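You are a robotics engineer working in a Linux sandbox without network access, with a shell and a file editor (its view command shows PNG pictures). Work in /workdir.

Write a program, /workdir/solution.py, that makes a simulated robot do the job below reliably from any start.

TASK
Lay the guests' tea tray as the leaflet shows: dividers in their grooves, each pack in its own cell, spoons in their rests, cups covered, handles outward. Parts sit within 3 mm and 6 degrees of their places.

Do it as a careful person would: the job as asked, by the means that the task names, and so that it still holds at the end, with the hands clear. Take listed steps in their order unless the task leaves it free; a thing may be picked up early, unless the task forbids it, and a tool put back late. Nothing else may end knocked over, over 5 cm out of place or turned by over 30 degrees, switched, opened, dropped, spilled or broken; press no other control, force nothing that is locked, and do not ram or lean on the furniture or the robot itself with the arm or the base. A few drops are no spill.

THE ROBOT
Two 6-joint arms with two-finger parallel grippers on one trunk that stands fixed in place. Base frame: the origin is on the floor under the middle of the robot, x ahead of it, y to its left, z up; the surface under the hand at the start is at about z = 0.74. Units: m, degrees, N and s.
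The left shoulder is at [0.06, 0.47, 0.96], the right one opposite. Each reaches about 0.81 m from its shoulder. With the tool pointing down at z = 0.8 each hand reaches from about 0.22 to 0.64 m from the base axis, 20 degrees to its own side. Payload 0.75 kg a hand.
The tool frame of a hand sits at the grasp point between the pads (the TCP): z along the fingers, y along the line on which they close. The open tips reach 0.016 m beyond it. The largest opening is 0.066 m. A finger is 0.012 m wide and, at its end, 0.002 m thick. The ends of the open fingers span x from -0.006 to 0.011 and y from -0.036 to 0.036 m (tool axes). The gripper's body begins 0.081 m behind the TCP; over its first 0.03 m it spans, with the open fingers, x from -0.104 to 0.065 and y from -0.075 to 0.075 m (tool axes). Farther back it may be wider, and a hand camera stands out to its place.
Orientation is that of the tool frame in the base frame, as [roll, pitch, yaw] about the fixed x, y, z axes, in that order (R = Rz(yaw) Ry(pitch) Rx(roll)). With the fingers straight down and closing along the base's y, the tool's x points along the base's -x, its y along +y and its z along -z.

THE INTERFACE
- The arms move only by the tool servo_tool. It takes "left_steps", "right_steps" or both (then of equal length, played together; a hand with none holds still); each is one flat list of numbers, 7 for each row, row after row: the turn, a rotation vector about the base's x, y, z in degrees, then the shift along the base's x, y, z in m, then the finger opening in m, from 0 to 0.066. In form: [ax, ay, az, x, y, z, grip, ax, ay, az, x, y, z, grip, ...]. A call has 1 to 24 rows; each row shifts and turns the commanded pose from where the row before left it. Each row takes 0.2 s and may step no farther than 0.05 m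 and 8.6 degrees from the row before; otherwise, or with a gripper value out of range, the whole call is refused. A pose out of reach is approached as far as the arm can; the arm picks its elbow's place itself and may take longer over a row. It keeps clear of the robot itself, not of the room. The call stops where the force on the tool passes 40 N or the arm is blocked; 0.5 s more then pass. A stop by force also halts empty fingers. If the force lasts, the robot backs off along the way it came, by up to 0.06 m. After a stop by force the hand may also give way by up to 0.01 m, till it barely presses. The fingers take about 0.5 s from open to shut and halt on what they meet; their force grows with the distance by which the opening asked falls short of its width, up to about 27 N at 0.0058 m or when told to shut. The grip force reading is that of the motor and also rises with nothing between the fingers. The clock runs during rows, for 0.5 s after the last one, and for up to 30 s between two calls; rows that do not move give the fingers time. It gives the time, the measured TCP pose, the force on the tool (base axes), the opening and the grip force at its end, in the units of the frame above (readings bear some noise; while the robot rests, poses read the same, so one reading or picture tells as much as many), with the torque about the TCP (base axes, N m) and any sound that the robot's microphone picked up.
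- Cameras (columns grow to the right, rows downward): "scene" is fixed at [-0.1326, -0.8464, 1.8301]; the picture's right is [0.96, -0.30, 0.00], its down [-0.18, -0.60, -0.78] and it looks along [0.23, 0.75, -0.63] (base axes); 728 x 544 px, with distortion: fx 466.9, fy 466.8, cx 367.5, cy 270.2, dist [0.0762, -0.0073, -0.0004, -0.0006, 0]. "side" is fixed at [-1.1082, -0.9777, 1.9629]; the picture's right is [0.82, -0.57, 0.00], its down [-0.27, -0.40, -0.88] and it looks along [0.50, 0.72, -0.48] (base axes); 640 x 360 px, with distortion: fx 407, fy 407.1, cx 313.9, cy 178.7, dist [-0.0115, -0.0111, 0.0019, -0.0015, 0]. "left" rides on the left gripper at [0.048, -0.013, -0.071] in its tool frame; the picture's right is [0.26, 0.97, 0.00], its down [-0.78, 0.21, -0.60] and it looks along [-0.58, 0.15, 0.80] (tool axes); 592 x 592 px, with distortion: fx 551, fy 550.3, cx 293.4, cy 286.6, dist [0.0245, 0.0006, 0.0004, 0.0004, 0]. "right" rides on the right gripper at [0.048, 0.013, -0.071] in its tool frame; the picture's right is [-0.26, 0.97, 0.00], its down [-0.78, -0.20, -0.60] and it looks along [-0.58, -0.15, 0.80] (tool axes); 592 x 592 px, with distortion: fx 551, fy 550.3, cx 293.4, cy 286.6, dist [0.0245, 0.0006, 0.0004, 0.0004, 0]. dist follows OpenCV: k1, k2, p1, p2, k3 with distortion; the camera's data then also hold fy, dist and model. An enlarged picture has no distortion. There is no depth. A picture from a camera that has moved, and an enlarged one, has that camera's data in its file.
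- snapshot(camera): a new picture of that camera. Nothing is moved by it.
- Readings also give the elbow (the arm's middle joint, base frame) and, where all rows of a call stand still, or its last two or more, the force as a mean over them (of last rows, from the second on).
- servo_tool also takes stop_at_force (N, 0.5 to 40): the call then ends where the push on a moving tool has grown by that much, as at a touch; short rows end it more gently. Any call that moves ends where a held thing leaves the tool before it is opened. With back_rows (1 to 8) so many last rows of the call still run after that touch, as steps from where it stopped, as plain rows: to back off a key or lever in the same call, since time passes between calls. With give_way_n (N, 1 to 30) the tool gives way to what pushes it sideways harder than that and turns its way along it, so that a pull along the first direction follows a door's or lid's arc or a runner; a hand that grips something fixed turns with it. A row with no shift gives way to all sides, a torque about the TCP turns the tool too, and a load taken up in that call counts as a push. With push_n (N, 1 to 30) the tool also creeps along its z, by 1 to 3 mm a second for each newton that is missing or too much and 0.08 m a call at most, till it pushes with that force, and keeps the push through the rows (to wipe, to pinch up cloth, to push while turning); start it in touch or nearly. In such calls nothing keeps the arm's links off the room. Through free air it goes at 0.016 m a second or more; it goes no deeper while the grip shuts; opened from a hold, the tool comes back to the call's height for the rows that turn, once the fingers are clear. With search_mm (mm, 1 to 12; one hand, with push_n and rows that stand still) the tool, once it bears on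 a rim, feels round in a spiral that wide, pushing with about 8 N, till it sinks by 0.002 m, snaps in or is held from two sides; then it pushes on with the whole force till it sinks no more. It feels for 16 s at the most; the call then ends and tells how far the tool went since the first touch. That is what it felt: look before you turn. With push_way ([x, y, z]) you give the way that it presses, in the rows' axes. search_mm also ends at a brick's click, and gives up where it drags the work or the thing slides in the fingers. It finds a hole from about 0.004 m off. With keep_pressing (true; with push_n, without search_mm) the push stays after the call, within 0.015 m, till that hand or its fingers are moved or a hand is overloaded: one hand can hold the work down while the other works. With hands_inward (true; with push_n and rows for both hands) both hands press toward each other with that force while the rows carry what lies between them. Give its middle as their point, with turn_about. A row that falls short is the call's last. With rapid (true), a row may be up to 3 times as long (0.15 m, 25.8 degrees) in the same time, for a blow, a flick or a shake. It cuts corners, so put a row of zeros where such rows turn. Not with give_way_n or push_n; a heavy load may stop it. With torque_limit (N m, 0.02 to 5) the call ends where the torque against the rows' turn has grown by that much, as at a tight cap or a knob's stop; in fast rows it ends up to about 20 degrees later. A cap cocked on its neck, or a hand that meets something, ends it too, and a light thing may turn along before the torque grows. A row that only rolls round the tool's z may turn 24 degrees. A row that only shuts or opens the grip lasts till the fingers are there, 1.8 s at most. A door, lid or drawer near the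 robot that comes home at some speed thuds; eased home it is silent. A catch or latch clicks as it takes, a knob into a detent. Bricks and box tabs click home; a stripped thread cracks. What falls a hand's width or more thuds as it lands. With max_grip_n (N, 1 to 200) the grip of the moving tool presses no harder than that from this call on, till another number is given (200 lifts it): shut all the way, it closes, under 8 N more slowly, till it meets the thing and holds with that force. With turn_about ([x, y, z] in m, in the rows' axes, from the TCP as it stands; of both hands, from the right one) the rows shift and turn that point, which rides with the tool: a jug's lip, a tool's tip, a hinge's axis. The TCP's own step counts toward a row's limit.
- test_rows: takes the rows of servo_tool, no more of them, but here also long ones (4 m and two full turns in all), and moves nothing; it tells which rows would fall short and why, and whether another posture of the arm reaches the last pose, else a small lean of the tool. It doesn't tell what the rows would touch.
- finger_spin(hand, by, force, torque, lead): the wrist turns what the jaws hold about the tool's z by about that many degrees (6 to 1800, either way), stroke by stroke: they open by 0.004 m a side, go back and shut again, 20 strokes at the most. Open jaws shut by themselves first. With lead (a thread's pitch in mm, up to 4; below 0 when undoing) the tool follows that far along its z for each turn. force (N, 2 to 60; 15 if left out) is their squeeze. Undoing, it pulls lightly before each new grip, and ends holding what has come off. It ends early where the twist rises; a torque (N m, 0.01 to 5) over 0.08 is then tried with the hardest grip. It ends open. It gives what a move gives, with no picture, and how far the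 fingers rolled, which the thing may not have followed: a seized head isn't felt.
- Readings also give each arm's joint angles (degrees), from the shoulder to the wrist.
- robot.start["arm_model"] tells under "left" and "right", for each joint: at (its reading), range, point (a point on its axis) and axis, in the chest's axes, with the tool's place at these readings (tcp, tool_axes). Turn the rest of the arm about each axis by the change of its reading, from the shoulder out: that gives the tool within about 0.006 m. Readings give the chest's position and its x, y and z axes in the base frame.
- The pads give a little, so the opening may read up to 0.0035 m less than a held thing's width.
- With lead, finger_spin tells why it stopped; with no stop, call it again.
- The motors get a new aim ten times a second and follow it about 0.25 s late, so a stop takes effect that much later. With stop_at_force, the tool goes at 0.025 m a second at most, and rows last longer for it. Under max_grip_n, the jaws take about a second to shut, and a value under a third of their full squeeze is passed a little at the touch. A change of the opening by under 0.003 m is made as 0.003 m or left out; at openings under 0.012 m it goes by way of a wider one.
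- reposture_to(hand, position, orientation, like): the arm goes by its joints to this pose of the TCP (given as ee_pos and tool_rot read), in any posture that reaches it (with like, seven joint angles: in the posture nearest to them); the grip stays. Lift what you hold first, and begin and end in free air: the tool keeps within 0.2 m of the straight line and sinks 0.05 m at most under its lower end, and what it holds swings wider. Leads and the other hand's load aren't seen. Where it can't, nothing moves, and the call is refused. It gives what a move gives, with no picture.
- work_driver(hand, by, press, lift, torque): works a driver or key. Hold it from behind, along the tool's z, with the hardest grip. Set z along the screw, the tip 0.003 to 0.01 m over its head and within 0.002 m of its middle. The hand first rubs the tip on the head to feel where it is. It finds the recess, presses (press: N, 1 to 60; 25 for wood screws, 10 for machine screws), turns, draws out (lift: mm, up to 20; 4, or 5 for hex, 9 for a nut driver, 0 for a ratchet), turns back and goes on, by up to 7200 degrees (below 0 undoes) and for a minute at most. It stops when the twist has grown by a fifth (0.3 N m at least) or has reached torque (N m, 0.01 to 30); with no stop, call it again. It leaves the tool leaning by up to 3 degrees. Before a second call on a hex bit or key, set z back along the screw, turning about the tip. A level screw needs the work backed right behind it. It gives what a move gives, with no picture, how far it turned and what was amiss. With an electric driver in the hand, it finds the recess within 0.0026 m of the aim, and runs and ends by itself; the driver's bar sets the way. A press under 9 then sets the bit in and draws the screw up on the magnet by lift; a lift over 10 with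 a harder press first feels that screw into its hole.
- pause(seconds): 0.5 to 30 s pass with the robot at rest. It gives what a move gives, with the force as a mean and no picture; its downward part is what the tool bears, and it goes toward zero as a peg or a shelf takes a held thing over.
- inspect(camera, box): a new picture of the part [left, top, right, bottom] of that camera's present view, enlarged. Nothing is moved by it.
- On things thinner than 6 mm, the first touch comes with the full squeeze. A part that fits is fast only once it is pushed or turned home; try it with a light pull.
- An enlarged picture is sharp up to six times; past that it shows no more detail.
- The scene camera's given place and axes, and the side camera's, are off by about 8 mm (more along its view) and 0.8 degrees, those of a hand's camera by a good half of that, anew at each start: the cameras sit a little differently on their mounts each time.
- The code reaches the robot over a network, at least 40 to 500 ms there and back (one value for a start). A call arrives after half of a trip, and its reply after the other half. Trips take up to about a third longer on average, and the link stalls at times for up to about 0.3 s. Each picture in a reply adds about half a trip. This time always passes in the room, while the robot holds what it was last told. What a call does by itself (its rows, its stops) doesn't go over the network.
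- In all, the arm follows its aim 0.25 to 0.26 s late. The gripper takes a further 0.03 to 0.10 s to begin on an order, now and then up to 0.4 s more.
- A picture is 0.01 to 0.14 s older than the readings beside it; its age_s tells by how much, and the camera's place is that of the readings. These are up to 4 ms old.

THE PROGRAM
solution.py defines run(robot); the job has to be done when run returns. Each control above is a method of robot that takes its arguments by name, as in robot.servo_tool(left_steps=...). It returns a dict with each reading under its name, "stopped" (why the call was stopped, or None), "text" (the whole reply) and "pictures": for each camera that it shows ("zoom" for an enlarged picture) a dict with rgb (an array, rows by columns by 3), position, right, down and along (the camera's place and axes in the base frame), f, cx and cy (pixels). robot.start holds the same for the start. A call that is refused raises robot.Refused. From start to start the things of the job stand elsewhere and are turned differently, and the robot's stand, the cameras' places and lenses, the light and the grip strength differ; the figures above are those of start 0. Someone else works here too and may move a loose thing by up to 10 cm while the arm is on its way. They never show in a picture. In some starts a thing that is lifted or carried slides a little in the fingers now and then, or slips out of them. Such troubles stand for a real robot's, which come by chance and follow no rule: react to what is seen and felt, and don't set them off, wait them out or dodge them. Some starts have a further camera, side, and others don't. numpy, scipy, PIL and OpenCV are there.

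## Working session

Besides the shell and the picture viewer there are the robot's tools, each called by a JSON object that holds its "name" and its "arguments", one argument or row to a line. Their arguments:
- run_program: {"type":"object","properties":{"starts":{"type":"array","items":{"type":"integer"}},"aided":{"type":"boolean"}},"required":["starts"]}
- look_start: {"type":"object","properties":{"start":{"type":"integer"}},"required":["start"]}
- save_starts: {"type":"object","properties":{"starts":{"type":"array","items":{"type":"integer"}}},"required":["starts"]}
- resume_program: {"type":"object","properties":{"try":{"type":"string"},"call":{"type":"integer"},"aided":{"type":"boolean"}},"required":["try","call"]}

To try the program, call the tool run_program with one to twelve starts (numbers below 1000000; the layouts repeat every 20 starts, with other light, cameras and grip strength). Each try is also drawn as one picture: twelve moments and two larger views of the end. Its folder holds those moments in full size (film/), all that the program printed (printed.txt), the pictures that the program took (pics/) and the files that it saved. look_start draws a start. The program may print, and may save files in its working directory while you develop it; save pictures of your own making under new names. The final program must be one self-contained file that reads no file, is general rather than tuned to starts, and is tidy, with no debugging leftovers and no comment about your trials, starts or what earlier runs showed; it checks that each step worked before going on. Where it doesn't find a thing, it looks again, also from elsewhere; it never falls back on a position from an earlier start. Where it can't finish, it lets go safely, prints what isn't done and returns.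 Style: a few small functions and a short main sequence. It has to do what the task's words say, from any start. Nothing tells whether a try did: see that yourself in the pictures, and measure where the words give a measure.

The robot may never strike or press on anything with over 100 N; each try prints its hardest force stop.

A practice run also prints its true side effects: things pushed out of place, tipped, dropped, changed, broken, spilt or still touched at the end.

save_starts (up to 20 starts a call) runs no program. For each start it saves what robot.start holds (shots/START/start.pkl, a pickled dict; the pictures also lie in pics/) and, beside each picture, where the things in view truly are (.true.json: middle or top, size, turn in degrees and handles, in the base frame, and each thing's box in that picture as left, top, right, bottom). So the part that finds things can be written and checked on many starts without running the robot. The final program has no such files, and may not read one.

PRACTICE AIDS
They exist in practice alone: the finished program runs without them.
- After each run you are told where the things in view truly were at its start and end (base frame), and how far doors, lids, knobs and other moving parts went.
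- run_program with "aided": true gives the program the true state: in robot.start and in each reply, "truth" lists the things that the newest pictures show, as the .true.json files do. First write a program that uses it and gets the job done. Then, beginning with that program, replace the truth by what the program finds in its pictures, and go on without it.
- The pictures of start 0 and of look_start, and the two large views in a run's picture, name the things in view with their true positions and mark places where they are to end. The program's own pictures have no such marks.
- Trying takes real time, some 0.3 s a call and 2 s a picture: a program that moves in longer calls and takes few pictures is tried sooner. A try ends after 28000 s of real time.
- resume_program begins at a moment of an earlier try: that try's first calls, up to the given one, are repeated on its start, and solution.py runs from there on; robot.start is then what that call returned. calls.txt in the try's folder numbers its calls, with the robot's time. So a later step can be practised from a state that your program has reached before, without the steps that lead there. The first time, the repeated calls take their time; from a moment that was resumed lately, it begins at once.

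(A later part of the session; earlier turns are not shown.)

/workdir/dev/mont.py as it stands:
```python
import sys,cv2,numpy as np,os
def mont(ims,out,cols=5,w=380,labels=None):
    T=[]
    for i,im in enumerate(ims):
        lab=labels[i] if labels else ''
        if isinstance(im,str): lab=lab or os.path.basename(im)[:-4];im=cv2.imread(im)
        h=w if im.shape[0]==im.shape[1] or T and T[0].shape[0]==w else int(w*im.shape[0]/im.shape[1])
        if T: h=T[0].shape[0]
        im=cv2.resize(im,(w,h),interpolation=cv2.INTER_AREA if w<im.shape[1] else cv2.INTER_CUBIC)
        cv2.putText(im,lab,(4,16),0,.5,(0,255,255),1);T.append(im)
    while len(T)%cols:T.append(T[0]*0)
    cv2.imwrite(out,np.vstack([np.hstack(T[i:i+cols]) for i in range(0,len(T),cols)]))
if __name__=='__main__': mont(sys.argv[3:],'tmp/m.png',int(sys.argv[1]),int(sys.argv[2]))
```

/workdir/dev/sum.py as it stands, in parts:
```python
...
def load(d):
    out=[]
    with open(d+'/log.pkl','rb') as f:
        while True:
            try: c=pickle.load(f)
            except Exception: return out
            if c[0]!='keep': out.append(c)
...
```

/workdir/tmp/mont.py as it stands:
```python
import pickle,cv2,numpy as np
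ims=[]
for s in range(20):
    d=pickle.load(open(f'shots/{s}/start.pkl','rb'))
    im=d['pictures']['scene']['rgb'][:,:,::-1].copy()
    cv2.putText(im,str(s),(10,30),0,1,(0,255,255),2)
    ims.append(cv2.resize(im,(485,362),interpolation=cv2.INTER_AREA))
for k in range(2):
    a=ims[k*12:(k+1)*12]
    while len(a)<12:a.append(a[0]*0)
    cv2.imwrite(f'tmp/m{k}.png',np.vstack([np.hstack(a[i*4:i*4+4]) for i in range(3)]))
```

```bash
cd /workdir
cat > tmp/end038.txt <<'E'
143 tray .427 .094 178; div .462 .017 178; div .538 .015 -2; div .5 .017 178; g .558 .014 178; b .52 .015 -1; c .481 .017 -2; s .443 .018 -2; cup .308 .138 180; cov .536 .132 0; milk .428 .173 0; spoon .478 .138 179; cup .548 .131 -2; cov .319 .138 0; milk .427 .112 0; spoon .379 .142 178
146 tray .378 .139 -90; div .455 .214 90; div .455 .252 -90; div .454 .176 -90; g .455 .271 -92; b .456 .232 89; c .455 .194 89; s .455 .156 -91; cup .338 .02 -92; cov .339 .247 0; milk .36 .139 0; spoon .333 .19 -90; cup .34 .259 89; cov .337 .031 0; milk .301 .138 0; spoon .332 .089 -90
147 tray .394 .048 -175; div .513 -.017 5; div .475 -.02 -175; div .438 -.024 -175; g .533 -.015 -175; b .494 -.019 5; c .456 -.022 -175; s .42 -.026 5; cup .271 .079 -177; cov .497 .097 0; milk .387 .125 0; spoon .34 .09 -175; cup .51 .097 4; cov .284 .08 0; milk .392 .066 0; spoon .44 .098 -175
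149 tray .448 .092 177; div .558 .01 177; div .52 .012 177; div .482 .014 -3; g .576 .009 -2; b .539 .01 -3; c .501 .012 177; s .463 .015 -2; cup .57 .126 -4; cov .558 .125 0; milk .451 .168 0; spoon .5 .134 177; cup .332 .137 178; cov .342 .136 0; milk .449 .108 0; spoon .4 .14 177
150 tray .38 -.016 -94; div .465 .091 -94; div .461 .053 -94; div .459 .016 -94; g .466 .11 -95; b .463 .072 -95; c .46 .034 -95; s .457 -.003 -94; cup .331 -.132 -94; cov .348 .094 0; milk .302 -.011 0; spoon .338 .037 -94; cup .348 .105 86; cov .331 -.121 0; milk .362 -.016 0; spoon .331 -.062 -95
151 tray .416 -.005 -84; div .48 .117 -84; div .484 .078 -84; div .488 .041 -84; g .478 .135 -84; b .483 .096 -84; c .485 .06 -84; s .491 .021 96; cup .389 -.127 -83; cov .366 .099 0; milk .338 -.012 0; spoon .366 .041 -85; cup .365 .11 95; cov .387 -.116 0; milk .398 -.008 0; spoon .375 -.06 -85
153 tray .373 .058 -83; div .434 .181 97; div .439 .142 -83; div .444 .104 -83; g .432 .199 -83; b .438 .161 -83; c .441 .123 -83; s .447 .085 96; cup .347 -.066 -82; cov .347 -.054 0; milk .297 .048 0; spoon .321 .101 -83; cup .318 .171 97; cov .32 .159 0; milk .355 .056 0; spoon .334 .003 -83
155 tray .39 .059 -92; div .471 .169 -92; div .47 .131 -92; div .468 .093 -93; g .472 .187 -93; b .471 .149 -92; c .469 .111 -93; s .467 .074 -93; cup .345 -.059 -91; cov .354 .167 0; milk .372 .06 0; spoon .347 .111 -93; cup .355 .179 88; cov .345 -.048 0; milk .311 .061 0; spoon .342 .012 -93
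157 tray .412 .004 -90; div .489 .118 -90; div .489 .079 -90; div .489 .042 -90; g .489 .136 -90; b .487 .1 -90; c .489 .06 -90; s .489 .022 -91; cup .372 .124 90; cov .372 -.104 0; milk .335 .003 0; spoon .367 .054 -90; cup .372 -.116 -89; cov .371 .111 0; milk .394 .003 0; spoon .367 -.045 -90
159 tray .445 .043 -86; div .513 .162 94; div .515 .124 -86; div .518 .086 -86; g .511 .18 -86; b .515 .142 94; c .518 .104 -86; s .519 .068 -86; cup .414 -.078 -84; cov .413 -.066 0; milk .367 .037 0; spoon .396 .091 -86; cup .397 .161 94; cov .398 .148 0; milk .428 .041 0; spoon .403 -.009 -86
E
cat > dev/meas.py <<'E'
import sys,numpy as np
from scipy.optimize import least_squares
G={'div':[(-114,76),(-76,76),(-38,76)],'g':[(-133,76)],'b':[(-95,76)],'c':[(-57,76)],'s':[(-19,76)],'cup':[(119.2,-40),(-119.2,-40)],'cov':[(108,-40),(-108,-40)],'milk':[(0,-18),(0,-78)],'spoon':[(50,-45.5),(-50,-45.5)],'bot':[(110,68)]}
for L in open(sys.argv[1]):
    n,rest=L.split(' ',1);it=[x.split() for x in rest.split(';')];T=np.array(it[0][1:],float);it=it[1:]
    def loc(d):
        a=np.radians(T[2]+d[2]);R=np.array([[np.cos(a),np.sin(a)],[-np.sin(a),np.cos(a)]])
        out=[]
        for k,x,y,yaw in it:
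            p=R@(np.array([float(x),float(y)])*1000-T[:2]*1000-d[:2]);g=min(G[k],key=lambda g:np.hypot(*(p-g)))
            e=(float(yaw)-T[2]-d[2])
            e={'cup':(e-(0 if g[0]>0 else 180)+180)%360-180,'spoon':(e+180)%360-180,'cov':0,'milk':0,'bot':0}.get(k,(e+90)%180-90)
            out.append((k,p-g,e))
        return out
    # the tray's own figures are rounded (0.5 mm, 0.5 deg): only the turn is refined, within that rounding
    r=least_squares(lambda d:np.concatenate([e for k,e,_ in loc(np.r_[0,0,d])]),[0],bounds=([-.5],[.5]))
    o=loc(np.r_[0,0,r.x]);raw=loc(np.zeros(3))
    w=max(o,key=lambda t:np.hypot(*t[1]));wr=max(raw,key=lambda t:np.hypot(*t[1]))
    print(n,'worst %.1f mm (%s), with the rounded turn %.1f (%s); worst turn %.0f deg'%(np.hypot(*w[1]),w[0],np.hypot(*wr[1]),wr[0],max(abs(t[2]) for t in o)),' '.join('%s:%.1f'%(k,np.hypot(*e)) for k,e,_ in o))
E
python3 dev/meas.py tmp/end038.txt; cat runs/038_start*/printed.txt | head
```

```text
143 worst 1.6 mm (milk), with the rounded turn 2.0 (milk); worst turn 2 deg div:0.8 div:0.8 div:1.4 g:0.3 b:0.4 c:1.0 s:0.9 cup:1.2 cov:1.2 milk:1.6 spoon:0.3 cup:0.8 cov:1.5 milk:0.5 spoon:1.3
146 worst 2.0 mm (milk), with the rounded turn 2.8 (b); worst turn 2 deg div:0.5 div:0.3 div:0.5 g:0.4 b:1.8 c:1.4 s:1.6 cup:1.0 cov:0.3 milk:0.2 spoon:0.6 cup:1.1 cov:0.4 milk:2.0 spoon:0.4
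147 worst 1.7 mm (div), with the rounded turn 1.9 (cov); worst turn 2 deg div:1.5 div:1.7 div:0.6 g:1.5 b:1.3 c:1.5 s:0.7 cup:1.5 cov:1.2 milk:0.8 spoon:0.9 cup:1.1 cov:1.6 milk:0.5 spoon:0.4
149 worst 2.2 mm (milk), with the rounded turn 2.2 (milk); worst turn 1 deg div:0.2 div:0.1 div:0.1 g:0.8 b:1.1 c:1.1 s:0.1 cup:0.9 cov:1.3 milk:2.2 spoon:0.9 cup:1.5 cov:1.6 milk:2.0 spoon:0.5
150 worst 1.6 mm (cup), with the rounded turn 1.9 (div); worst turn 1 deg div:0.9 div:1.1 div:0.3 g:0.7 b:0.9 c:1.0 s:0.3 cup:0.2 cov:0.9 milk:1.0 spoon:0.6 cup:1.6 cov:0.9 milk:1.4 spoon:0.4
151 worst 1.3 mm (s), with the rounded turn 2.0 (b); worst turn 1 deg div:1.1 div:0.2 div:0.7 g:0.5 b:1.3 c:1.3 s:1.3 cup:1.2 cov:0.7 milk:0.8 spoon:0.8 cup:0.7 cov:0.4 milk:1.2 spoon:1.0
153 worst 1.5 mm (milk), with the rounded turn 1.5 (milk); worst turn 1 deg div:0.8 div:0.7 div:1.0 g:0.3 b:1.3 c:1.0 s:1.4 cup:1.2 cov:0.5 milk:1.5 spoon:1.3 cup:0.9 cov:1.3 milk:0.2 spoon:0.2
155 worst 1.8 mm (b), with the rounded turn 2.9 (b); worst turn 1 deg div:0.6 div:1.0 div:0.8 g:1.6 b:1.8 c:1.7 s:0.7 cup:0.7 cov:1.8 milk:0.2 spoon:0.3 cup:0.9 cov:0.9 milk:1.8 spoon:1.0
157 worst 1.7 mm (b), with the rounded turn 1.4 (g); worst turn 1 deg div:0.8 div:1.2 div:0.9 g:1.1 b:1.7 c:1.2 s:1.3 cup:0.8 cov:0.3 milk:1.5 spoon:0.4 cup:0.9 cov:1.7 milk:1.0 spoon:1.1
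159 worst 1.8 mm (cup), with the rounded turn 1.9 (cup); worst turn 2 deg div:0.2 div:0.7 div:0.3 g:1.2 b:1.1 c:1.4 s:1.1 cup:1.1 cov:1.6 milk:0.8 spoon:1.2 cup:1.8 cov:0.2 milk:1.2 spoon:1.0
```

```bash
cd /workdir; F=""; for s in 143 146 147 149 150; do F="$F $(ls runs/038_start$s/pics/*.png | sort -V | tail -4)"; done; python3 dev/mont.py 4 360 $F; cp tmp/m.png tmp/m_b.png; F=""; for s in 151 153 155 157 159; do F="$F $(ls runs/038_start$s/pics/*.png | sort -V | tail -4)"; done; python3 dev/mont.py 4 360 $F; cp tmp/m.png tmp/m_c.png; wc -l solution.py; sed -n '/^def run/,$p' solution.py
```

```text
1904 solution.py
def run(robot):
    job = Job(robot)
    try:
        take_stock(job)
        for step in 2 * STEPS:  # the second round mends what was disturbed later
            lay(job, step)
        for arm in job.arms:
            park(arm, job.terrain())
    except (Trouble, robot.Refused) as trouble:
        print("Stopped:", trouble)
    for part in job.parts:
        if part.place is None:
            print("Not done:", part.name)
```

View /workdir/tmp/m_b.png

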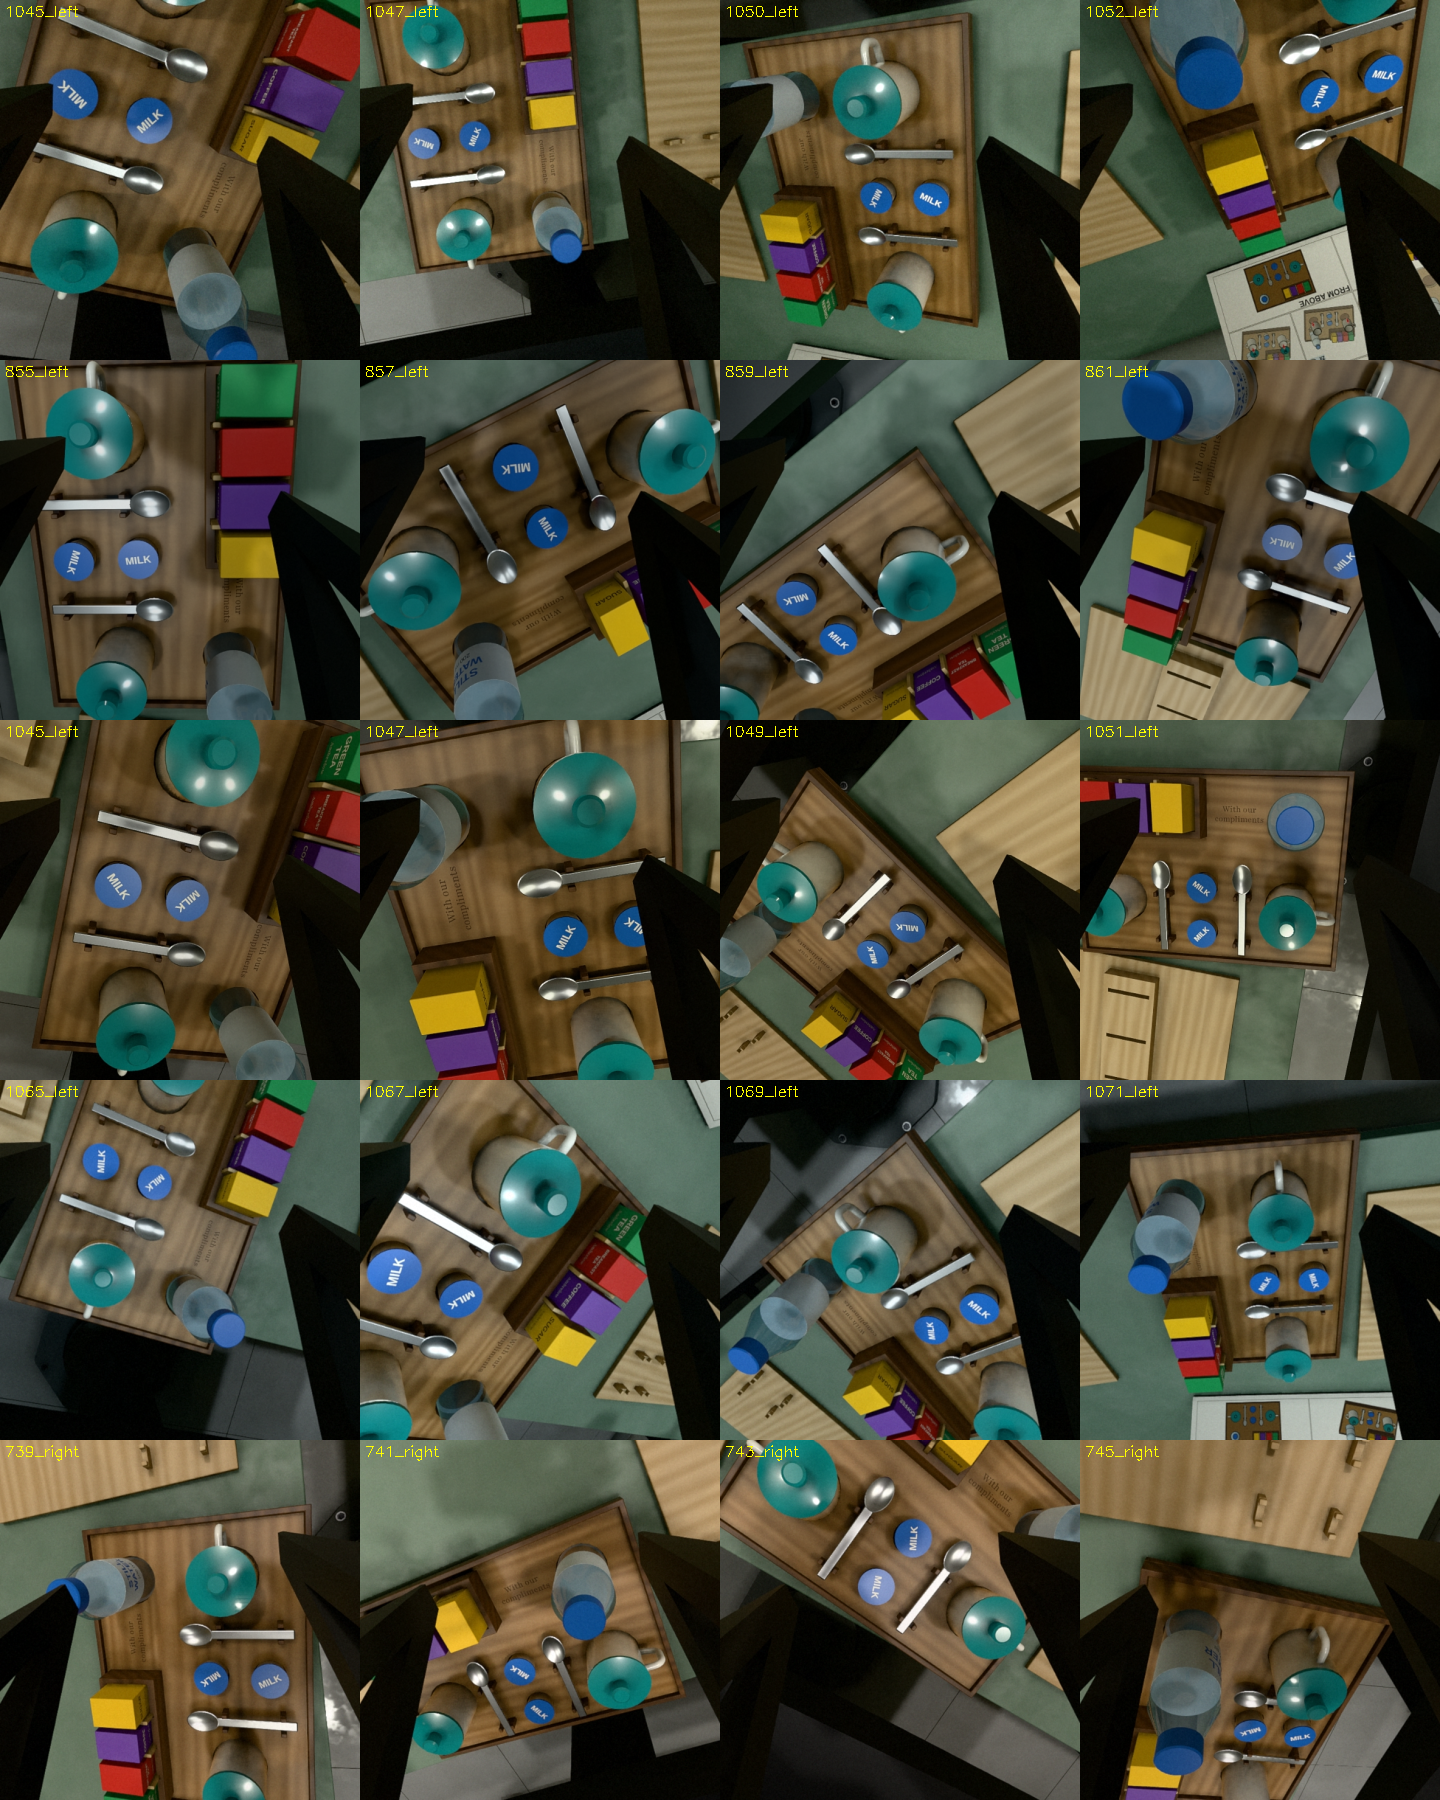

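View /workdir/tmp/m_c.png

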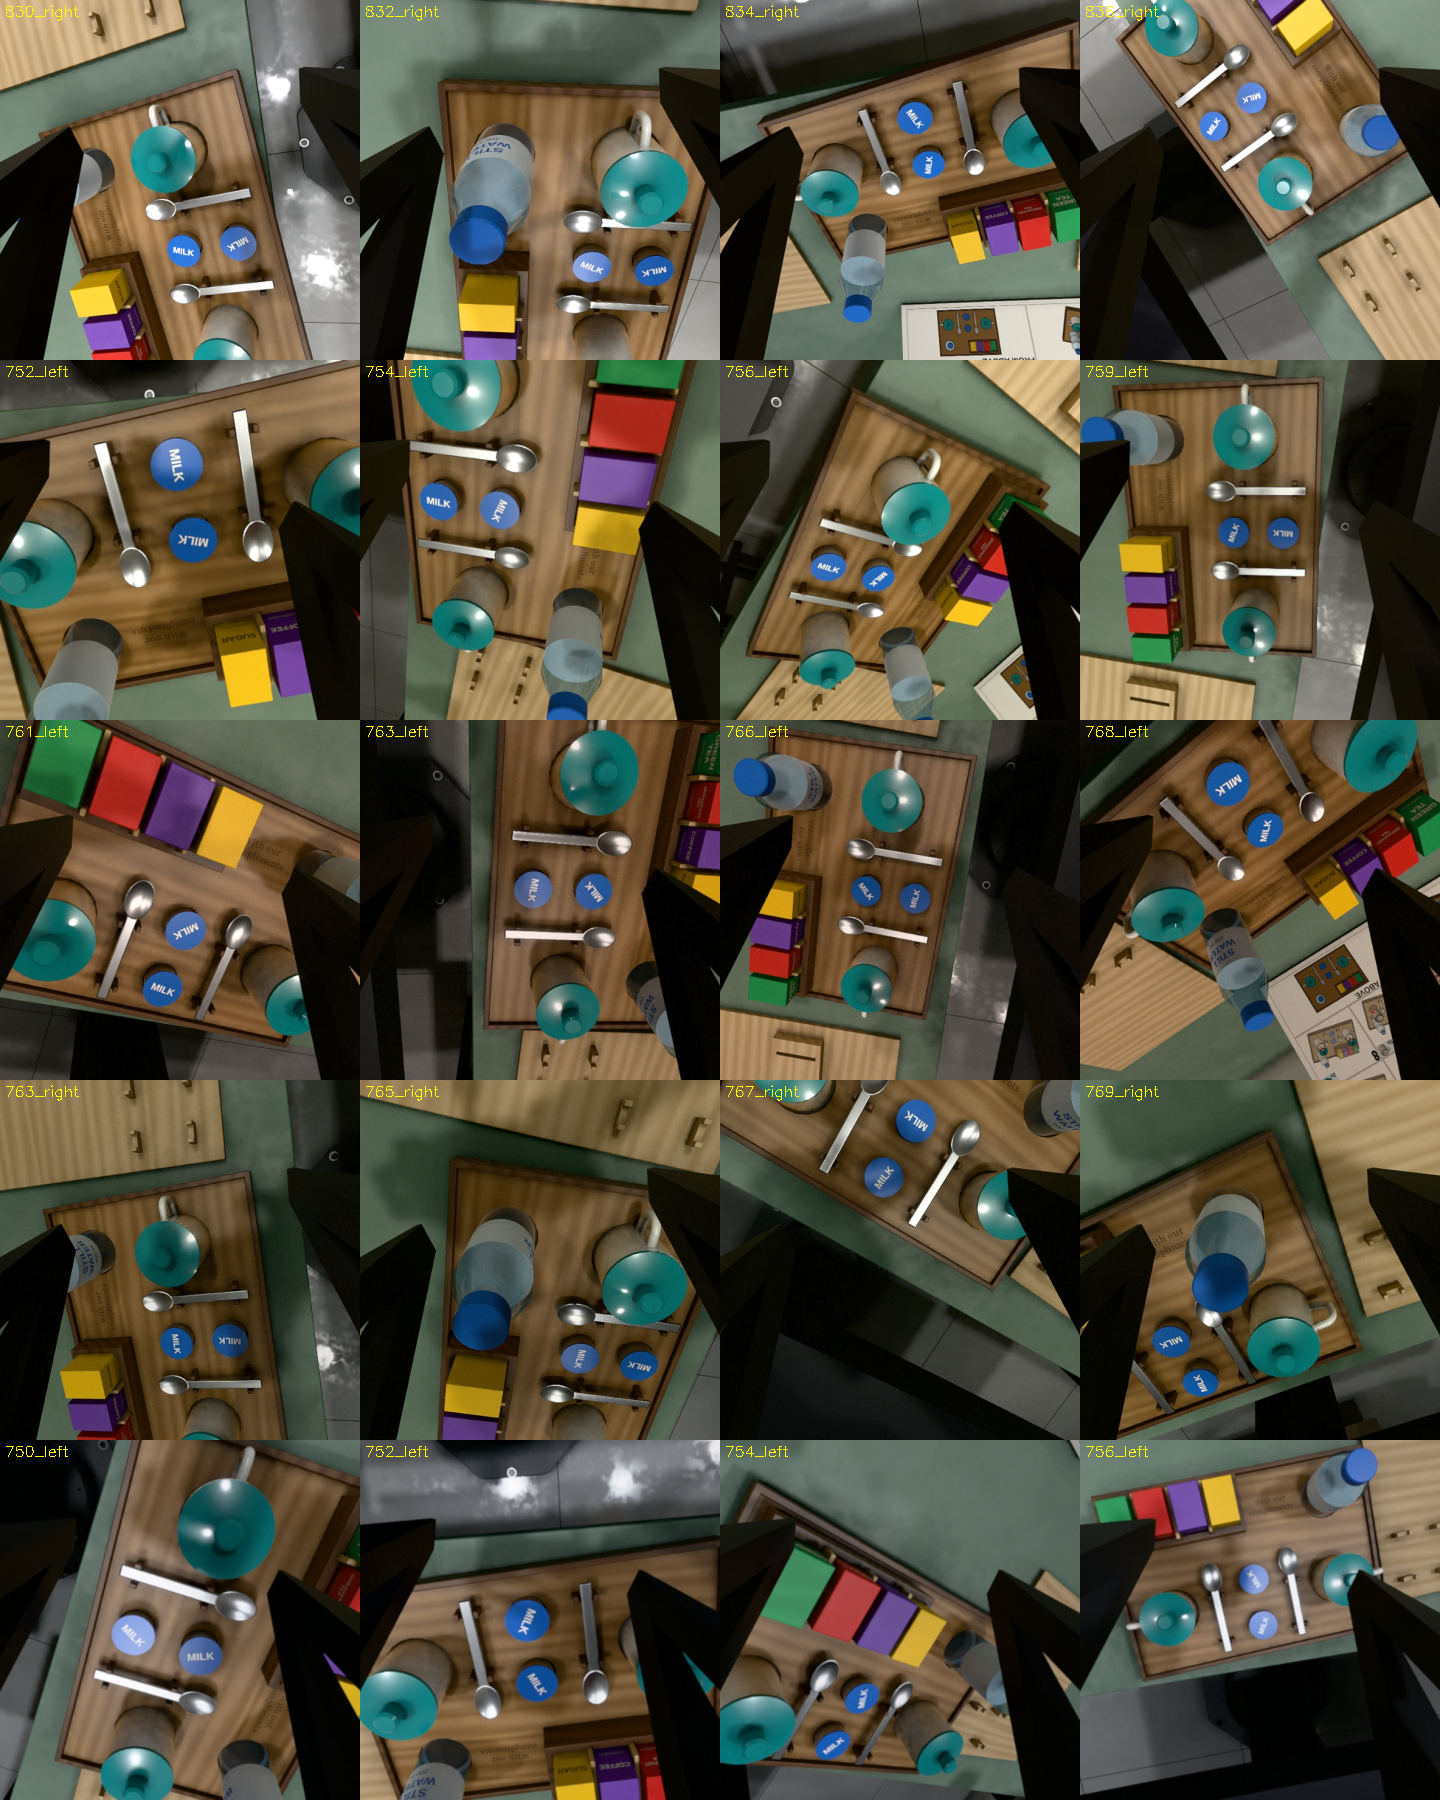

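```bash
cd /workdir; awk '{$1="";$2="";$3="";print}' runs/038_start*/calls.txt | sort | uniq -c | sort -rn | head; cat runs/038_start151/pics/830_right.json; echo; ls -la runs/038_start151; grep -n "def " solution.py | sed -n '95,200p'
```

```text
   5977    servo_tool
   1373    snapshot
    526    inspect
    258    reposture_to
{"position": [0.2805, -0.1577, 1.1033], "right": [-0.9345, 0.2603, -0.243], "down": [0.2031, 0.9501, 0.2369], "along": [0.2926, 0.172, -0.9406], "f": 551.0, "cx": 293.4, "cy": 286.6, "fy": 550.3, "dist": [0.0245, 0.0006, 0.0004, 0.0004, 0], "model": "radial", "age_s": 0.055}
total 1220
drwxr-xr-x   4 agent agent    4096 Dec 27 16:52 .
drwxr-xr-x 131 agent agent    4096 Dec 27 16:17 ..
-rw-r--r--   1 agent agent   17664 Jan  1  1970 calls.txt
drwxr-xr-x   2 agent agent    4096 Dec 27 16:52 film
-rw-r--r--   1 agent agent 1102181 Jan  1  1970 film.png
drwxr-xr-x   2 agent agent   16384 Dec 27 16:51 pics
-rw-r--r--   1 agent agent       0 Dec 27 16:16 printed.txt
-rw-r--r--   1 agent agent   94096 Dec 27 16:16 solution.py
930:def identify(kind, colour, all_views, spot, others):
944:def strange_edges(views, points):
950:def likely_poses(kind, colour, views, terrain, area):
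967:    def scores(x, field):
998:def best_of_look_alikes(kind, views, T, others):
1018:def skin(hulls, step):
1034:def hand(gap):
1040:def opening(width):
1045:def grips(kind):
1063:def cells(points):
1068:def paint(heights, things):
1074:def disc(radius):
1078:def bare_ground(views, things):
1094:    def __init__(self, ground, things, shunned=()):
1099:    def lack(self, points, level):
1104:    def supports(self, area, step):
1111:    def crowding(self, tools, points):
1120:    def brink(self, poses):
1124:    def level_spots(self, tray, radius, spacing):
1140:def body_gap(tools):
1145:def reach_cost(arm, tools):
1157:def possible_stops(kind, start, vacant, tray, terrain):
1171:def cheapest_way(picks, puts):
1187:def slants(kind, start):
1201:def with_crowding(costs, tools, grip, terrain):
1210:def plan_carry(arms, kind, start, goal, stops, terrain):
1233:def plan_drag(arms, kind, start, terrain):
1254:def route(arm, goal, terrain, body):
1275:def tray_costs(arms, trays):
1289:def free_pulls(tray, terrain):
1300:def rim_grips():
1310:def plan_pull(arms, tray, terrain, surroundings):
1331:def stands_on(slab, at, T):
1338:    def __init__(self, name, step, colour):
1343:    def lose(self):
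1350:    def __init__(self, robot):
1359:    def tray(self):
1362:    def places(self, kind):
1365:    def standing(self, but=None):
1368:    def terrain(self, but=None):
1371:    def around(self, point, but=None):
1376:    def move_fixture(self, k, T):
1386:def home(arm):
1390:def park(arm, terrain):
1397:def travel(job, arm, goal, load=()):
1407:def look_round(arm, earlier):
1417:def survey(job):
1435:def resting_poses(job, part, views, area):
1451:def fallen_poses(job, part, views, area):
1467:def overlaps(job, kind, T):
1471:def locate_lost(job, search, views, area, enough):
1479:def look_over(job, area):
1489:def refind_fixture(job, k, views):
1501:def tell_spoon_faces(job, arm, part):
1508:    def likeness(T):
1513:def tell_handle(job, arm, part, views):
1525:def enclosed(job, part):
1532:def review(job, point):
1552:def confirm(job, part, views, rise=2):
1566:def recover(job):
1579:def take_stock(job):
1593:def holding(arm, carry):
1597:def let_go(arm, width):
1602:def pick(job, part, carry):
1625:def swung(angle):
1630:def held_pose(arm, shape, hold, views, others=()):
1643:def watched_hold(job, arm, shape, hold):
1664:def enter(arm, foot, mouth):
1674:def lower(arm, end, hold):
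1683:def insert(job, arm, kind, hold, end):
1703:def even_out(job, arm, kind, hold, end):
1713:def put(job, arm, kind, hold, end):
1729:def carry_over(job, part, carry):
1748:def drag(job, part):
1769:def draw_tray(job):
1804:def seated(job, part, place):
1813:def open_places(job, step):
1822:def next_carry(job, step, parts, place):
1839:def advance(job, step, name, place):
1861:def check(job):
1870:def persist(job, action, *details):
1882:def lay(job, step):
1892:def run(robot):
```

```bash
cd /workdir; sed -n '/^def pick(/,/^def run/p' solution.py | head -420
```

```text
def pick(job, part, carry):
    """Takes a part up; gives its pose in the tool's frame."""
    arm, above = carry.arm, carry.start @ carry.grip @ shift(z=-BACK)
    part.pose, arm.gap = carry.start, opening(carry.width) * MM
    travel(job, arm, above)
    for back in (0.03, 0):
        if not confirm(job, part, [arm.look()]) or apart(part.kind, carry.start, part.pose) > 6 * MM:
            arm.move(above)
            raise Trouble("it is not where it was", carry.start)
        tool = part.pose @ carry.grip @ shift(z=-back)
        arm.move(tool)
        arm.trim(PINCH, moved(tool, PINCH[None])[0], (2 if back else 1) * MM, tries=4)
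    if carry.press:
        arm.dip(PINCH, moved(tool, PINCH[None])[0], carry.press)
    arm.set_gap(0, max_grip_n=part.kind.squeeze)
    off = untwist(inv(arm.tool) @ part.pose @ carry.grip)
    part.lose()
    if not holding(arm, carry):
        let_go(arm, carry.width)
        raise Trouble("the grip missed", tool)
    return twist(off * (0, 1, 0, 1, 0, 1)) @ inv(carry.grip)


def swung(angle):
    """A turn of a held part between the pads."""
    return shift(*PINCH) @ turn("y", angle) @ shift(*-PINCH)


def held_pose(arm, shape, hold, views, others=()):
    """Where a part sits in the fingers. It may have slid or turned there, but the pictures have to show it clearly."""
    fits = []
    for angle, dz in itertools.product((0, -8, 8, -18, 18), (0, 6 * MM, -6 * MM)):
        T = arm.tool @ shift(z=dz) @ swung(angle) @ hold
        T, score, _ = fit(shape, T, views, (16, 10, 6, 3, 2, 2), spread(1, 1) * len(views), others)
        fits.append((score - (abs(angle) + abs(dz) / MM) / 180, score, T))
        if fits[-1][0] > 0.5:
            break
    _, score, T = max(fits, key=lambda f: f[0])
    return inv(arm.tool) @ T if score > 0.25 else hold


def watched_hold(job, arm, shape, hold):
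    """The hold as the other hand's camera finds it from two sides, measured against the tray itself."""
    watcher, views, seen = arm.partner, [], []
    for _ in range(2):
        T = arm.tool @ hold
        others = [(fingers(round(arm.width / MM)), arm.tool, MM), (PALM, arm.tool, 0)]
        others += [(*thing, MM) for thing in job.standing()]
        watcher.move(best_vantage(watcher, [(shape, T, MM), (TRAY, job.tray, 0)], others, views), 1)
        view = watcher.look(np.r_[moved(T, shape.corners), T[:3, 3] + 0.07 * np.r_[np.eye(3), -np.eye(3)]])
        hiding = [*others, (shape, T, 4 * MM)]
        tray, score, _ = fit_about(TRAY, job.tray, [view], (18, 12, 7, 4, 2, 2), spread(0.15, 3), hiding)
        view.pose = job.tray @ inv(tray) @ view.pose
        views.append(view)
        seen += [(view, arm.tool)] if score > 0.25 else []
    if not seen:
        raise Trouble("the tray is not where it was", job.tray)
    for view, tool in seen:
        view.pose = arm.tool @ inv(tool) @ view.pose
    return held_pose(arm, shape, hold, [view for view, _ in seen], [*others, (TRAY, job.tray, 0)])


def enter(arm, foot, mouth):
    """Tries gently to pass a point of the held part through a narrow mouth."""
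    arm.trim(foot, mouth, 0.35 * MM, 2.3 * MM)
    for more in (0.05, 0.45):
        arm.dip(foot, mouth, 3 * MM, more)
        if moved(arm.tool, foot[None])[0, 2] < mouth[2] - 2.5 * MM:
            return True
    return False


def lower(arm, end, hold):
    """Lowers a held part in short steps; gives the height at which it came to bear."""
    before, height = np.inf, (arm.tool @ hold - end)[2, 3]
    while MM < height < before - MM:
        arm.move(shift(z=max(height - 8 * MM, -3 * MM)) @ end @ inv(hold), 0.3, touching=True)
        before, height = height, (arm.tool @ hold - end)[2, 3]
    return height


def insert(job, arm, kind, hold, end):
    """Feels a held part into a place of the tray, in a spiral round where it is seen to be."""
    rim = kind.rim
    for k, offset in enumerate(SEARCH_OFFSETS):
        if k % 3 == 0:
            hold = watched_hold(job, arm, kind.shape, hold)
        if np.degrees(norm(untwist(inv(end) @ arm.tool @ hold)[:3])) > 1.2:
            arm.move(shift(z=rim + 4 * MM) @ end @ inv(hold))
        aim = end @ shift(*offset)
        if enter(arm, hold[:3, 3], aim[:3, 3] + (0, 0, rim)):
            rim = lower(arm, aim, hold)
            if rim > 3.5 * MM:
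                hold = watched_hold(job, arm, kind.shape, hold)
                rim = (arm.tool @ hold - end)[2, 3]
            if rim < 3.5 * MM:
                return hold
        arm.trim(hold[:3, 3], end[:3, 3] + (0, 0, rim), MM, 3 * MM, 2)
    raise Trouble("it does not go in", end)


def even_out(job, arm, kind, hold, end):
    """Slides a held spoon along its rests, or a cover on its cup, to the middle of the play that it has there."""
    for _ in range(3):
        hold = watched_hold(job, arm, kind.shape, hold)
        off = (inv(end) @ arm.tool @ hold)[:3, 3]
        if (abs(off * (kind is COVERS, 1, 0.4)) < MM).all():
            return
        arm.trim(hold[:3, 3], end[:3, 3] + (0, 0, MM), 0.4 * MM, tries=6)


def put(job, arm, kind, hold, end):
    """Carries a held part to a place of the tray, to its stand or to level ground."""
    in_tray = any(norm((T - end)[:3, 3]) < 5 * MM for T in job.places(kind))
    rim = kind.rim * in_tray
    load = np.vstack(moved(swung([-25, 0, 25]) @ hold, skin(kind.shape.hulls, 10 * MM)))
    travel(job, arm, shift(z=rim + 0.02) @ end @ inv(hold), load)
    hold = held_pose(arm, kind.shape, hold, [arm.look()])
    arm.move(shift(z=rim + 6 * MM) @ end @ inv(hold))
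    if not in_tray:
        lower(arm, end, hold)
    elif kind in (SPOONS, COVERS):
        even_out(job, arm, kind, insert(job, arm, kind, hold, end), end)
    else:
        insert(job, arm, kind, hold, end)


def carry_over(job, part, carry):
    """One carry. If the part cannot be put where it should go, it goes back to where it came from."""
    arm, hold = carry.arm, pick(job, part, carry)
    try:
        put(job, arm, part.kind, hold, carry.end)
    except Trouble:
        job.doubts.append(arm.tool[:2, 3])
        if holding(arm, carry):
            put(job, arm, part.kind, hold, carry.start)
            part.pose = carry.start
        raise
    finally:
        let_go(arm, carry.width)
    part.pose = carry.end @ carry.settle
    if not confirm(job, part, [arm.look()], 0.4):
        raise Trouble("it does not stand where it was put", carry.end)
    part.pose = carry.end @ carry.settle


def drag(job, part):
    """Drags a part that no grip fits into the open; tells whether it could. The part is looked for anew."""
    plan = plan_drag(job.arms, part.kind, part.pose, job.terrain(part))
    if plan is not None:
        pull, arm, tool = plan
        travel(job, arm, tool @ shift(z=-BACK))
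        arm.set_gap(0)
        try:
            arm.move(shift(z=8 * MM) @ tool)
            arm.trim(TIP, moved(tool, TIP[None])[0], MM, 8 * MM, 4)
            way = shift(*np.linspace(0 * pull, pull, 4).T) @ shift(z=-3 * MM) @ tool
            arm.move(way[0], 0.25, touching=True)
            arm.follow([arm.solve(way)], 0.2, touching=True)
        finally:
            arm.move(arm.tool @ shift(z=-BACK))
            arm.set_gap(OPEN)
    job.doubts.append(part.pose[:2, 3])
    part.lose()
    return plan is not None


def draw_tray(job):
    """Draws the tray nearer by its rim where the arms could not otherwise serve all its places."""
    loose = [(shape, T) for shape, T in job.standing() if not stands_on(TRAY, job.tray, T)]
    plan = plan_pull(job.arms, job.tray, job.terrain(), Terrain(job.ground, job.fixtures[1:] + loose))
    if plan is None:
        return
    pull, arm, grip = plan
    travel(job, arm, job.tray @ grip @ shift(z=-BACK))
    others = [(*thing, MM) for thing in job.standing()]
    T, score, _ = fit(TRAY, job.tray, [arm.look()], (8, 4, 2, 1, 1), spread(0.2, 1.5), others)
    if score < 0.25:
        raise Trouble("the tray is not where it was", job.tray)
    job.move_fixture(0, T)
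    arm.gap = 17 * MM
    for back in (0.015, 0):
        arm.move(job.tray @ grip @ shift(z=-back))
        arm.trim(PINCH, moved(job.tray @ grip @ shift(z=-back), PINCH[None])[0], MM, tries=4)
    arm.set_gap(0, max_grip_n=200)
    start, lag, lead = arm.tool, pull, 0 * pull
    try:
        for _ in range(3):  # the arm is soft, so its aim has to run ahead
            if norm(lag) > 5 * MM:
                way = shift(*np.linspace(pull - lag, pull + lead, 4)[1:].T) @ start
                arm.follow([arm.solve(way)], 0.25, touching=True)
                lag = (pull - (arm.tool - start)[:3, 3]) * (1, 1, 0)
                lead = np.clip(lead + lag, -0.03, 0.03)
    finally:
        arm.move(arm.tool, 0.3, touching=True)
        job.move_fixture(0, shift(*(arm.tool - start)[:2, 3]) @ job.tray)
        let_go(arm, 6)
    review(job, job.tray[:2, 3])


# ---------------------------------------------------------------- the job

def seated(job, part, place):
    """Whether a part sits in a place. All but spoons and covers are centred well enough by the place itself."""
    offs = [untwist(inv(job.tray @ place @ twin) @ part.pose) for twin in part.kind.twins]
    off = min(offs, key=lambda x: norm(x[:3]))
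    angle = np.degrees(norm(off[:3] * ((1, 0.4, 1) if part.kind is SPOONS else (1, 1, len(offs) <= 4))))
    return (norm(off[3:5]) < {SPOONS: 2.8, COVERS: 2.5}.get(part.kind, 5) * MM and abs(off[5]) < 4.5 * MM
            and angle < (3.5 if part.kind is CUPS else 4.5))


def open_places(job, step):
    """The step's places that are still to be filled, the farthest first. A cover needs its cup."""
    filled = [part.place for part in job.parts if part.place is not None]
    tasks = [(name, place) for name, place in zip(step.names, step.places)
             if not any(place is other for other in filled)
             and (step.kind is not COVERS or any((place == other)[:2, 3].all() for other in filled))]
    return sorted(tasks, key=lambda task: -norm((job.tray @ task[1])[:3, 3] - shoulder(step.side)))


def next_carry(job, step, parts, place):
    """The cheapest way to begin bringing one of these parts to a place."""
    goal = job.tray @ place
    strays = [part for part in parts if stands_on(TRAY, job.tray, part.pose)]
    parts = [part for part in parts if norm((part.pose - goal)[:2, 3]) < 0.03] or strays or parts
    plans = [(plan_carry(job.arms, step.kind, part.pose, goal, [], job.terrain(part)), part) for part in parts]
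    if min(carry.cost for carry, _ in plans) > CARRY_COST + 2.5:
        plans = []
        for part in parts:
            others = [T for shape, T in job.standing(part) if shape is step.kind.shape]
            vacant = [job.tray @ place for _, place in open_places(job, step)]
            vacant = [T for T in vacant if all(norm((T - other)[:2, 3]) > 0.03 for other in others)]
            stops = possible_stops(step.kind, part.pose, vacant, job.tray, job.terrain(part))
            plans.append((plan_carry(job.arms, step.kind, part.pose, goal, stops, job.terrain(part)), part))
    return min(plans, key=lambda plan: plan[0].cost)


def advance(job, step, name, place):
    """Makes one carry toward filling a place; tells whether there is more to do."""
    recover(job)
    free = [part for part in job.parts if part.name == name and part.place is None and part.pose is not None]
    for part in free:
        if seated(job, part, place):
            part.place = place
            return False
    if not free:
        return False
    if norm((job.drawn_to - job.tray)[:2, 3]) > 0.015:
        draw_tray(job)
        job.drawn_to = job.tray
        return True
    carry, part = next_carry(job, step, free, place)
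    if np.isinf(carry.cost):
        return drag(job, part)
    job.shunned += [carry.start @ carry.grip, carry.end @ carry.grip]
    carry_over(job, part, carry)
    return True


def check(job):
    """Looks the tray over, and frees the places whose parts do not sit as they should."""
    job.doubts.append(job.tray[:2, 3])
    recover(job)
    for part in job.parts:
        if part.place is not None and not seated(job, part, part.place):
            part.place = None


def persist(job, action, *details):
    """Repeats an action while it tells that there is more to do, and after trouble while patience lasts."""
    job.shunned = []
    for _ in range(12):
        try:
            if job.patience == 0 or not action(job, *details):
                return
        except Trouble as trouble:
            job.doubts += [T[:2, 3] for T in trouble.poses]
            job.patience -= 1


def lay(job, step):
    """One step of the leaflet. What its check finds undone gets two more turns."""
    for _ in range(3):
        tasks = open_places(job, step)
        for name, place in tasks:
            persist(job, advance, step, name, place)
        if tasks:
            persist(job, check)


def run(robot):
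```

```bash
cd /workdir; cat > dev/seq.py <<'E'
import sys,glob,json,os
for d in sys.argv[1:]:
    fs=sorted(glob.glob(d+'/pics/*.json'),key=lambda f:int(os.path.basename(f).split('_')[0]))
    s='';
    for f in fs:
        n,c=os.path.basename(f)[:-5].split('_',1);j=json.load(open(f))
        if c=='zoom': s+='z'
        elif c in('left','right'):
            hi=j['position'][2]>1.0
            s+=(c[0].upper() if hi else c[0])
    print(d[-3:],len(fs),s)
E
python3 dev/seq.py runs/038_start*; sed -n '/^def holding/,/^def pick/p;/^def travel/,/^def look_round/p;/^def review/,/^def take_stock/p' solution.py; grep -n "stopped" solution.py
```

```text
143 222 LRLLLLLLLLLRRRRRRRRRlLLLLlllzzllllzzllllzzlLLLLlllzzzzllllzzllllzzllllzzlLLLLrrrzzrLLLLlllzzllllzzlLLLLrrrrlllzzzzlrrrzzzzzzzzrLLLLrrrrlllzzlrrrrlRRRRRRRrrRRRRRRRrrrrlllzzlLLLLLLlllzzlLLLLLLLLrrrrlllzzzzlrrrzzzzzzzzrLLLL
146 199 LRLLLLLLLLLRRRRRRRRRlllzzllllzzllllzzlLLLLlllzzllllzzllllzzllllzzlLLLLrrrzzrLLLLlllzzllllzzlLLLLlllzzzzzzlrrRRRRRRzzzzrrrzzzzrLLLLrrrzzrlllzzlrrrzzrLLLLLLrrrzzzzzzzzrlllzzzzzzzzlrRRRRRRrrrzzzzrLLLL
147 213 LRLLLLLLLLLRRRRRRRRRlLLLLlllzzllllzzllllzzlLLLLlllzzzzzzzzzzzzzzzzzzzzlllllrrrzzzzrlllzzllllzzlLLLLrrrzzrLLLLlllzzllllzzlLLLLrrrzzzzzzzzrrrrzzzzzzrLLLLrrrzzrlllzzlrrrzzrLLLLLLLllllzzlLLLLLLLLrrrzzzzrrrrzzzzrLLLL
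149 248 LRLLLLLLLLLRRRRRRRRRlLLLLlllzzzzllllzzllllzzzzlLLLLlllllllzzllllzzllllzzllllzzlLLLLrrrzzrLLLLlllzzllllzzlLLLLrrrrlllzzzzlrrrrllRRRRRRzzzzrrRRRRRRzzzzrrrrlllzzzzzzlLLLLrrrrlllzzlrrrrRRRRRRRrrrrlllzzlLLLLLLLlllzzlLLLLLLLrrrrlllzzzzlrrrzzzzzzzzrLLLL
150 173 LRLLLLLLLLLRRRRRRRRRrRRRRlllzzllllzzllllzzlRRRRlllzzllllzzllllzzllllllllzzlRRRRrrrzzrRRRRlllzzllllzzlRRRRrrrzzzzzzzzrrrrzzzzrRRRRrrrzzrrrrzzrRRRRRRRRrrrzzzzrrrrzzzzzzrRRRR
151 195 LRLLLLLLLLLRRRRRRRRRlRRRRlllzzllllzzllllzzlRRRRlllRRRRlLLLLLLlllllllzzllllllllzzllllzzllllzzlRRRRrrrzzrRRRRlllzzllllzzlRRRRrrrzzzzrrrrzzzzzzzzrRRRRrrrzzrrrrzzrRRRRRRRRrrrzzzzzzrrrrzzzzzzzzrRRRR
153 172 LRLLLLLLLLLRRRRRRRRRlLLLLlllzzllllzzllllzzlLLLLlllzzllllzzllllllllzzllllzzlLLLLrrrzzrLLLLlllzzllllzzlLLLLrrrzzzzzzrrrrzzzzzzrLLLLrrrzzrrrrzzrLLLLLlLrrrzzzzzzrrrrzzzzrLLLL
155 172 LRLLLLLLLLLRRRRRRRRRlLLLLlllzzllllzzllllzzlLLLLlllzzzzllllzzllllzzllllzzlLLLLrrrzzrLLLLlllzzllllzzlLLLLrrrzzzzzzrrrrzzzzrLLLLrrrzzrrrrzzrLLLLLLLrrrzzzzzzrrrrzzzzzzzzrLLLL
157 176 LRLLLLLLLLLRRRRRRRRRrRRRRlllzzllllzzzzllllzzlRRRRlllzzllllzzzzllllzzllllzzlRRRRrrrzzrRRRRlllzzllllzzlRRRRrrrzzzzzzrrrrzzzzrRRRRrrrzzrrrrzzrRRRRRRRRrRRRRRRrrrzzzzrrrrzzzzrRRRR
159 169 LRLLLLLLLLLRRRRRRRRRrLLLLlllzzllllzzllllzzlLLLLlllzzllllzzllllzzllllzzlLLLLrrrzzrLLLLlllzzllllzzlLLLLrrrzzzzzzzzrrrrzzzzrLLLLrrrzzrrrrzzrLLLLLLLLrrrzzzzrrrrzzzzzzrLLLL
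def travel(job, arm, goal, load=()):
    """Takes the tool to a pose over everything, after the other hand has made room."""
    terrain = job.terrain()
    park(arm.partner, terrain)
    body = np.vstack([hand(round(arm.width / MM)), load]) if len(load) else hand(66)
    arm.follow(route(arm, goal, terrain, body), 0.7 if len(load) else 1)
    if arm.adrift:
        arm.jump(goal)


def look_round(arm, earlier):
def review(job, point):
    """Looks over the surroundings of a point anew and brings up to date whatever stands there."""
    area = np.array([np.clip(point[k] + np.array([-0.15, 0.15]), *SEARCH_AREA[k]) for k in (0, 1)])
    views, (low, high) = look_over(job, area), area.T
    for k, (_, T) in enumerate(job.fixtures):
        if (abs(T[:2, 3] - (low + high) / 2) < (high - low) / 2 + 0.06).all():
            refind_fixture(job, k, views)
    near = [part for part in job.parts[::-1] if part.pose is not None and not enclosed(job, part)
            and ((low < part.pose[:2, 3]) & (part.pose[:2, 3] < high)).all()]
    near = [part for part in near if confirm(job, part, views)]
    lost = [part for part in job.parts if part.pose is None]
    locate_lost(job, fallen_poses, views, area, 0.41)
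    locate_lost(job, resting_poses, views, area, GOOD)
    for part in (part for part in lost + near if part.pose is not None):
        if part.kind is SPOONS and part in lost:
            tell_spoon_faces(job, views[0].arm, part)
        if part.kind is CUPS and (part in lost or part.place is not None):
            tell_handle(job, views[0].arm, part, views)


def confirm(job, part, views, rise=2):
    """Fits a part anew. If it should be in plain sight and is not there, it counts as lost."""
    shape, others = part.kind.shape, job.around(part.pose[:3, 3], part)
    reaches = (10, 6, 3, 2, 1.5) if len(views) == 1 else (5, 3, 2, 1, 1)
    freedom = spread(1, np.where(abs(part.pose[2, :3]) > 0.9, rise, 2))
    T, score, _ = fit(shape, part.pose, views, reaches, freedom, others)
    samples = in_sight(shape, T, views, others)
    if score > 0.3:
        part.pose = T
    elif samples > 30:
        part.lose()
    return score > 0.3


def recover(job):
    """Looks anew at each doubtful place, then farther and farther round for whatever is lost."""
    while job.doubts:
        point = job.doubts[0]
        job.doubts = [other for other in job.doubts if norm(other - point) > 0.06]
        review(job, point)
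    for part in job.parts:
        for point in sorted(SEARCH_POINTS, key=lambda point: norm(point - part.last_seen)):
            if part.pose is None and not part.given_up:
                review(job, point)
        part.given_up = part.pose is None


def take_stock(job):
def holding(arm, carry):
    return arm.gap == 0 and abs(arm.width / MM - carry.width) < min(4.5, 0.6 * carry.width)


def let_go(arm, width):
    arm.set_gap(opening(width) * MM)
    arm.move(arm.tool @ shift(z=-BACK))


def pick(job, part, carry):
538:            if reply["stopped"]:
540:                raise Trouble(reply["stopped"], self.tool)
```

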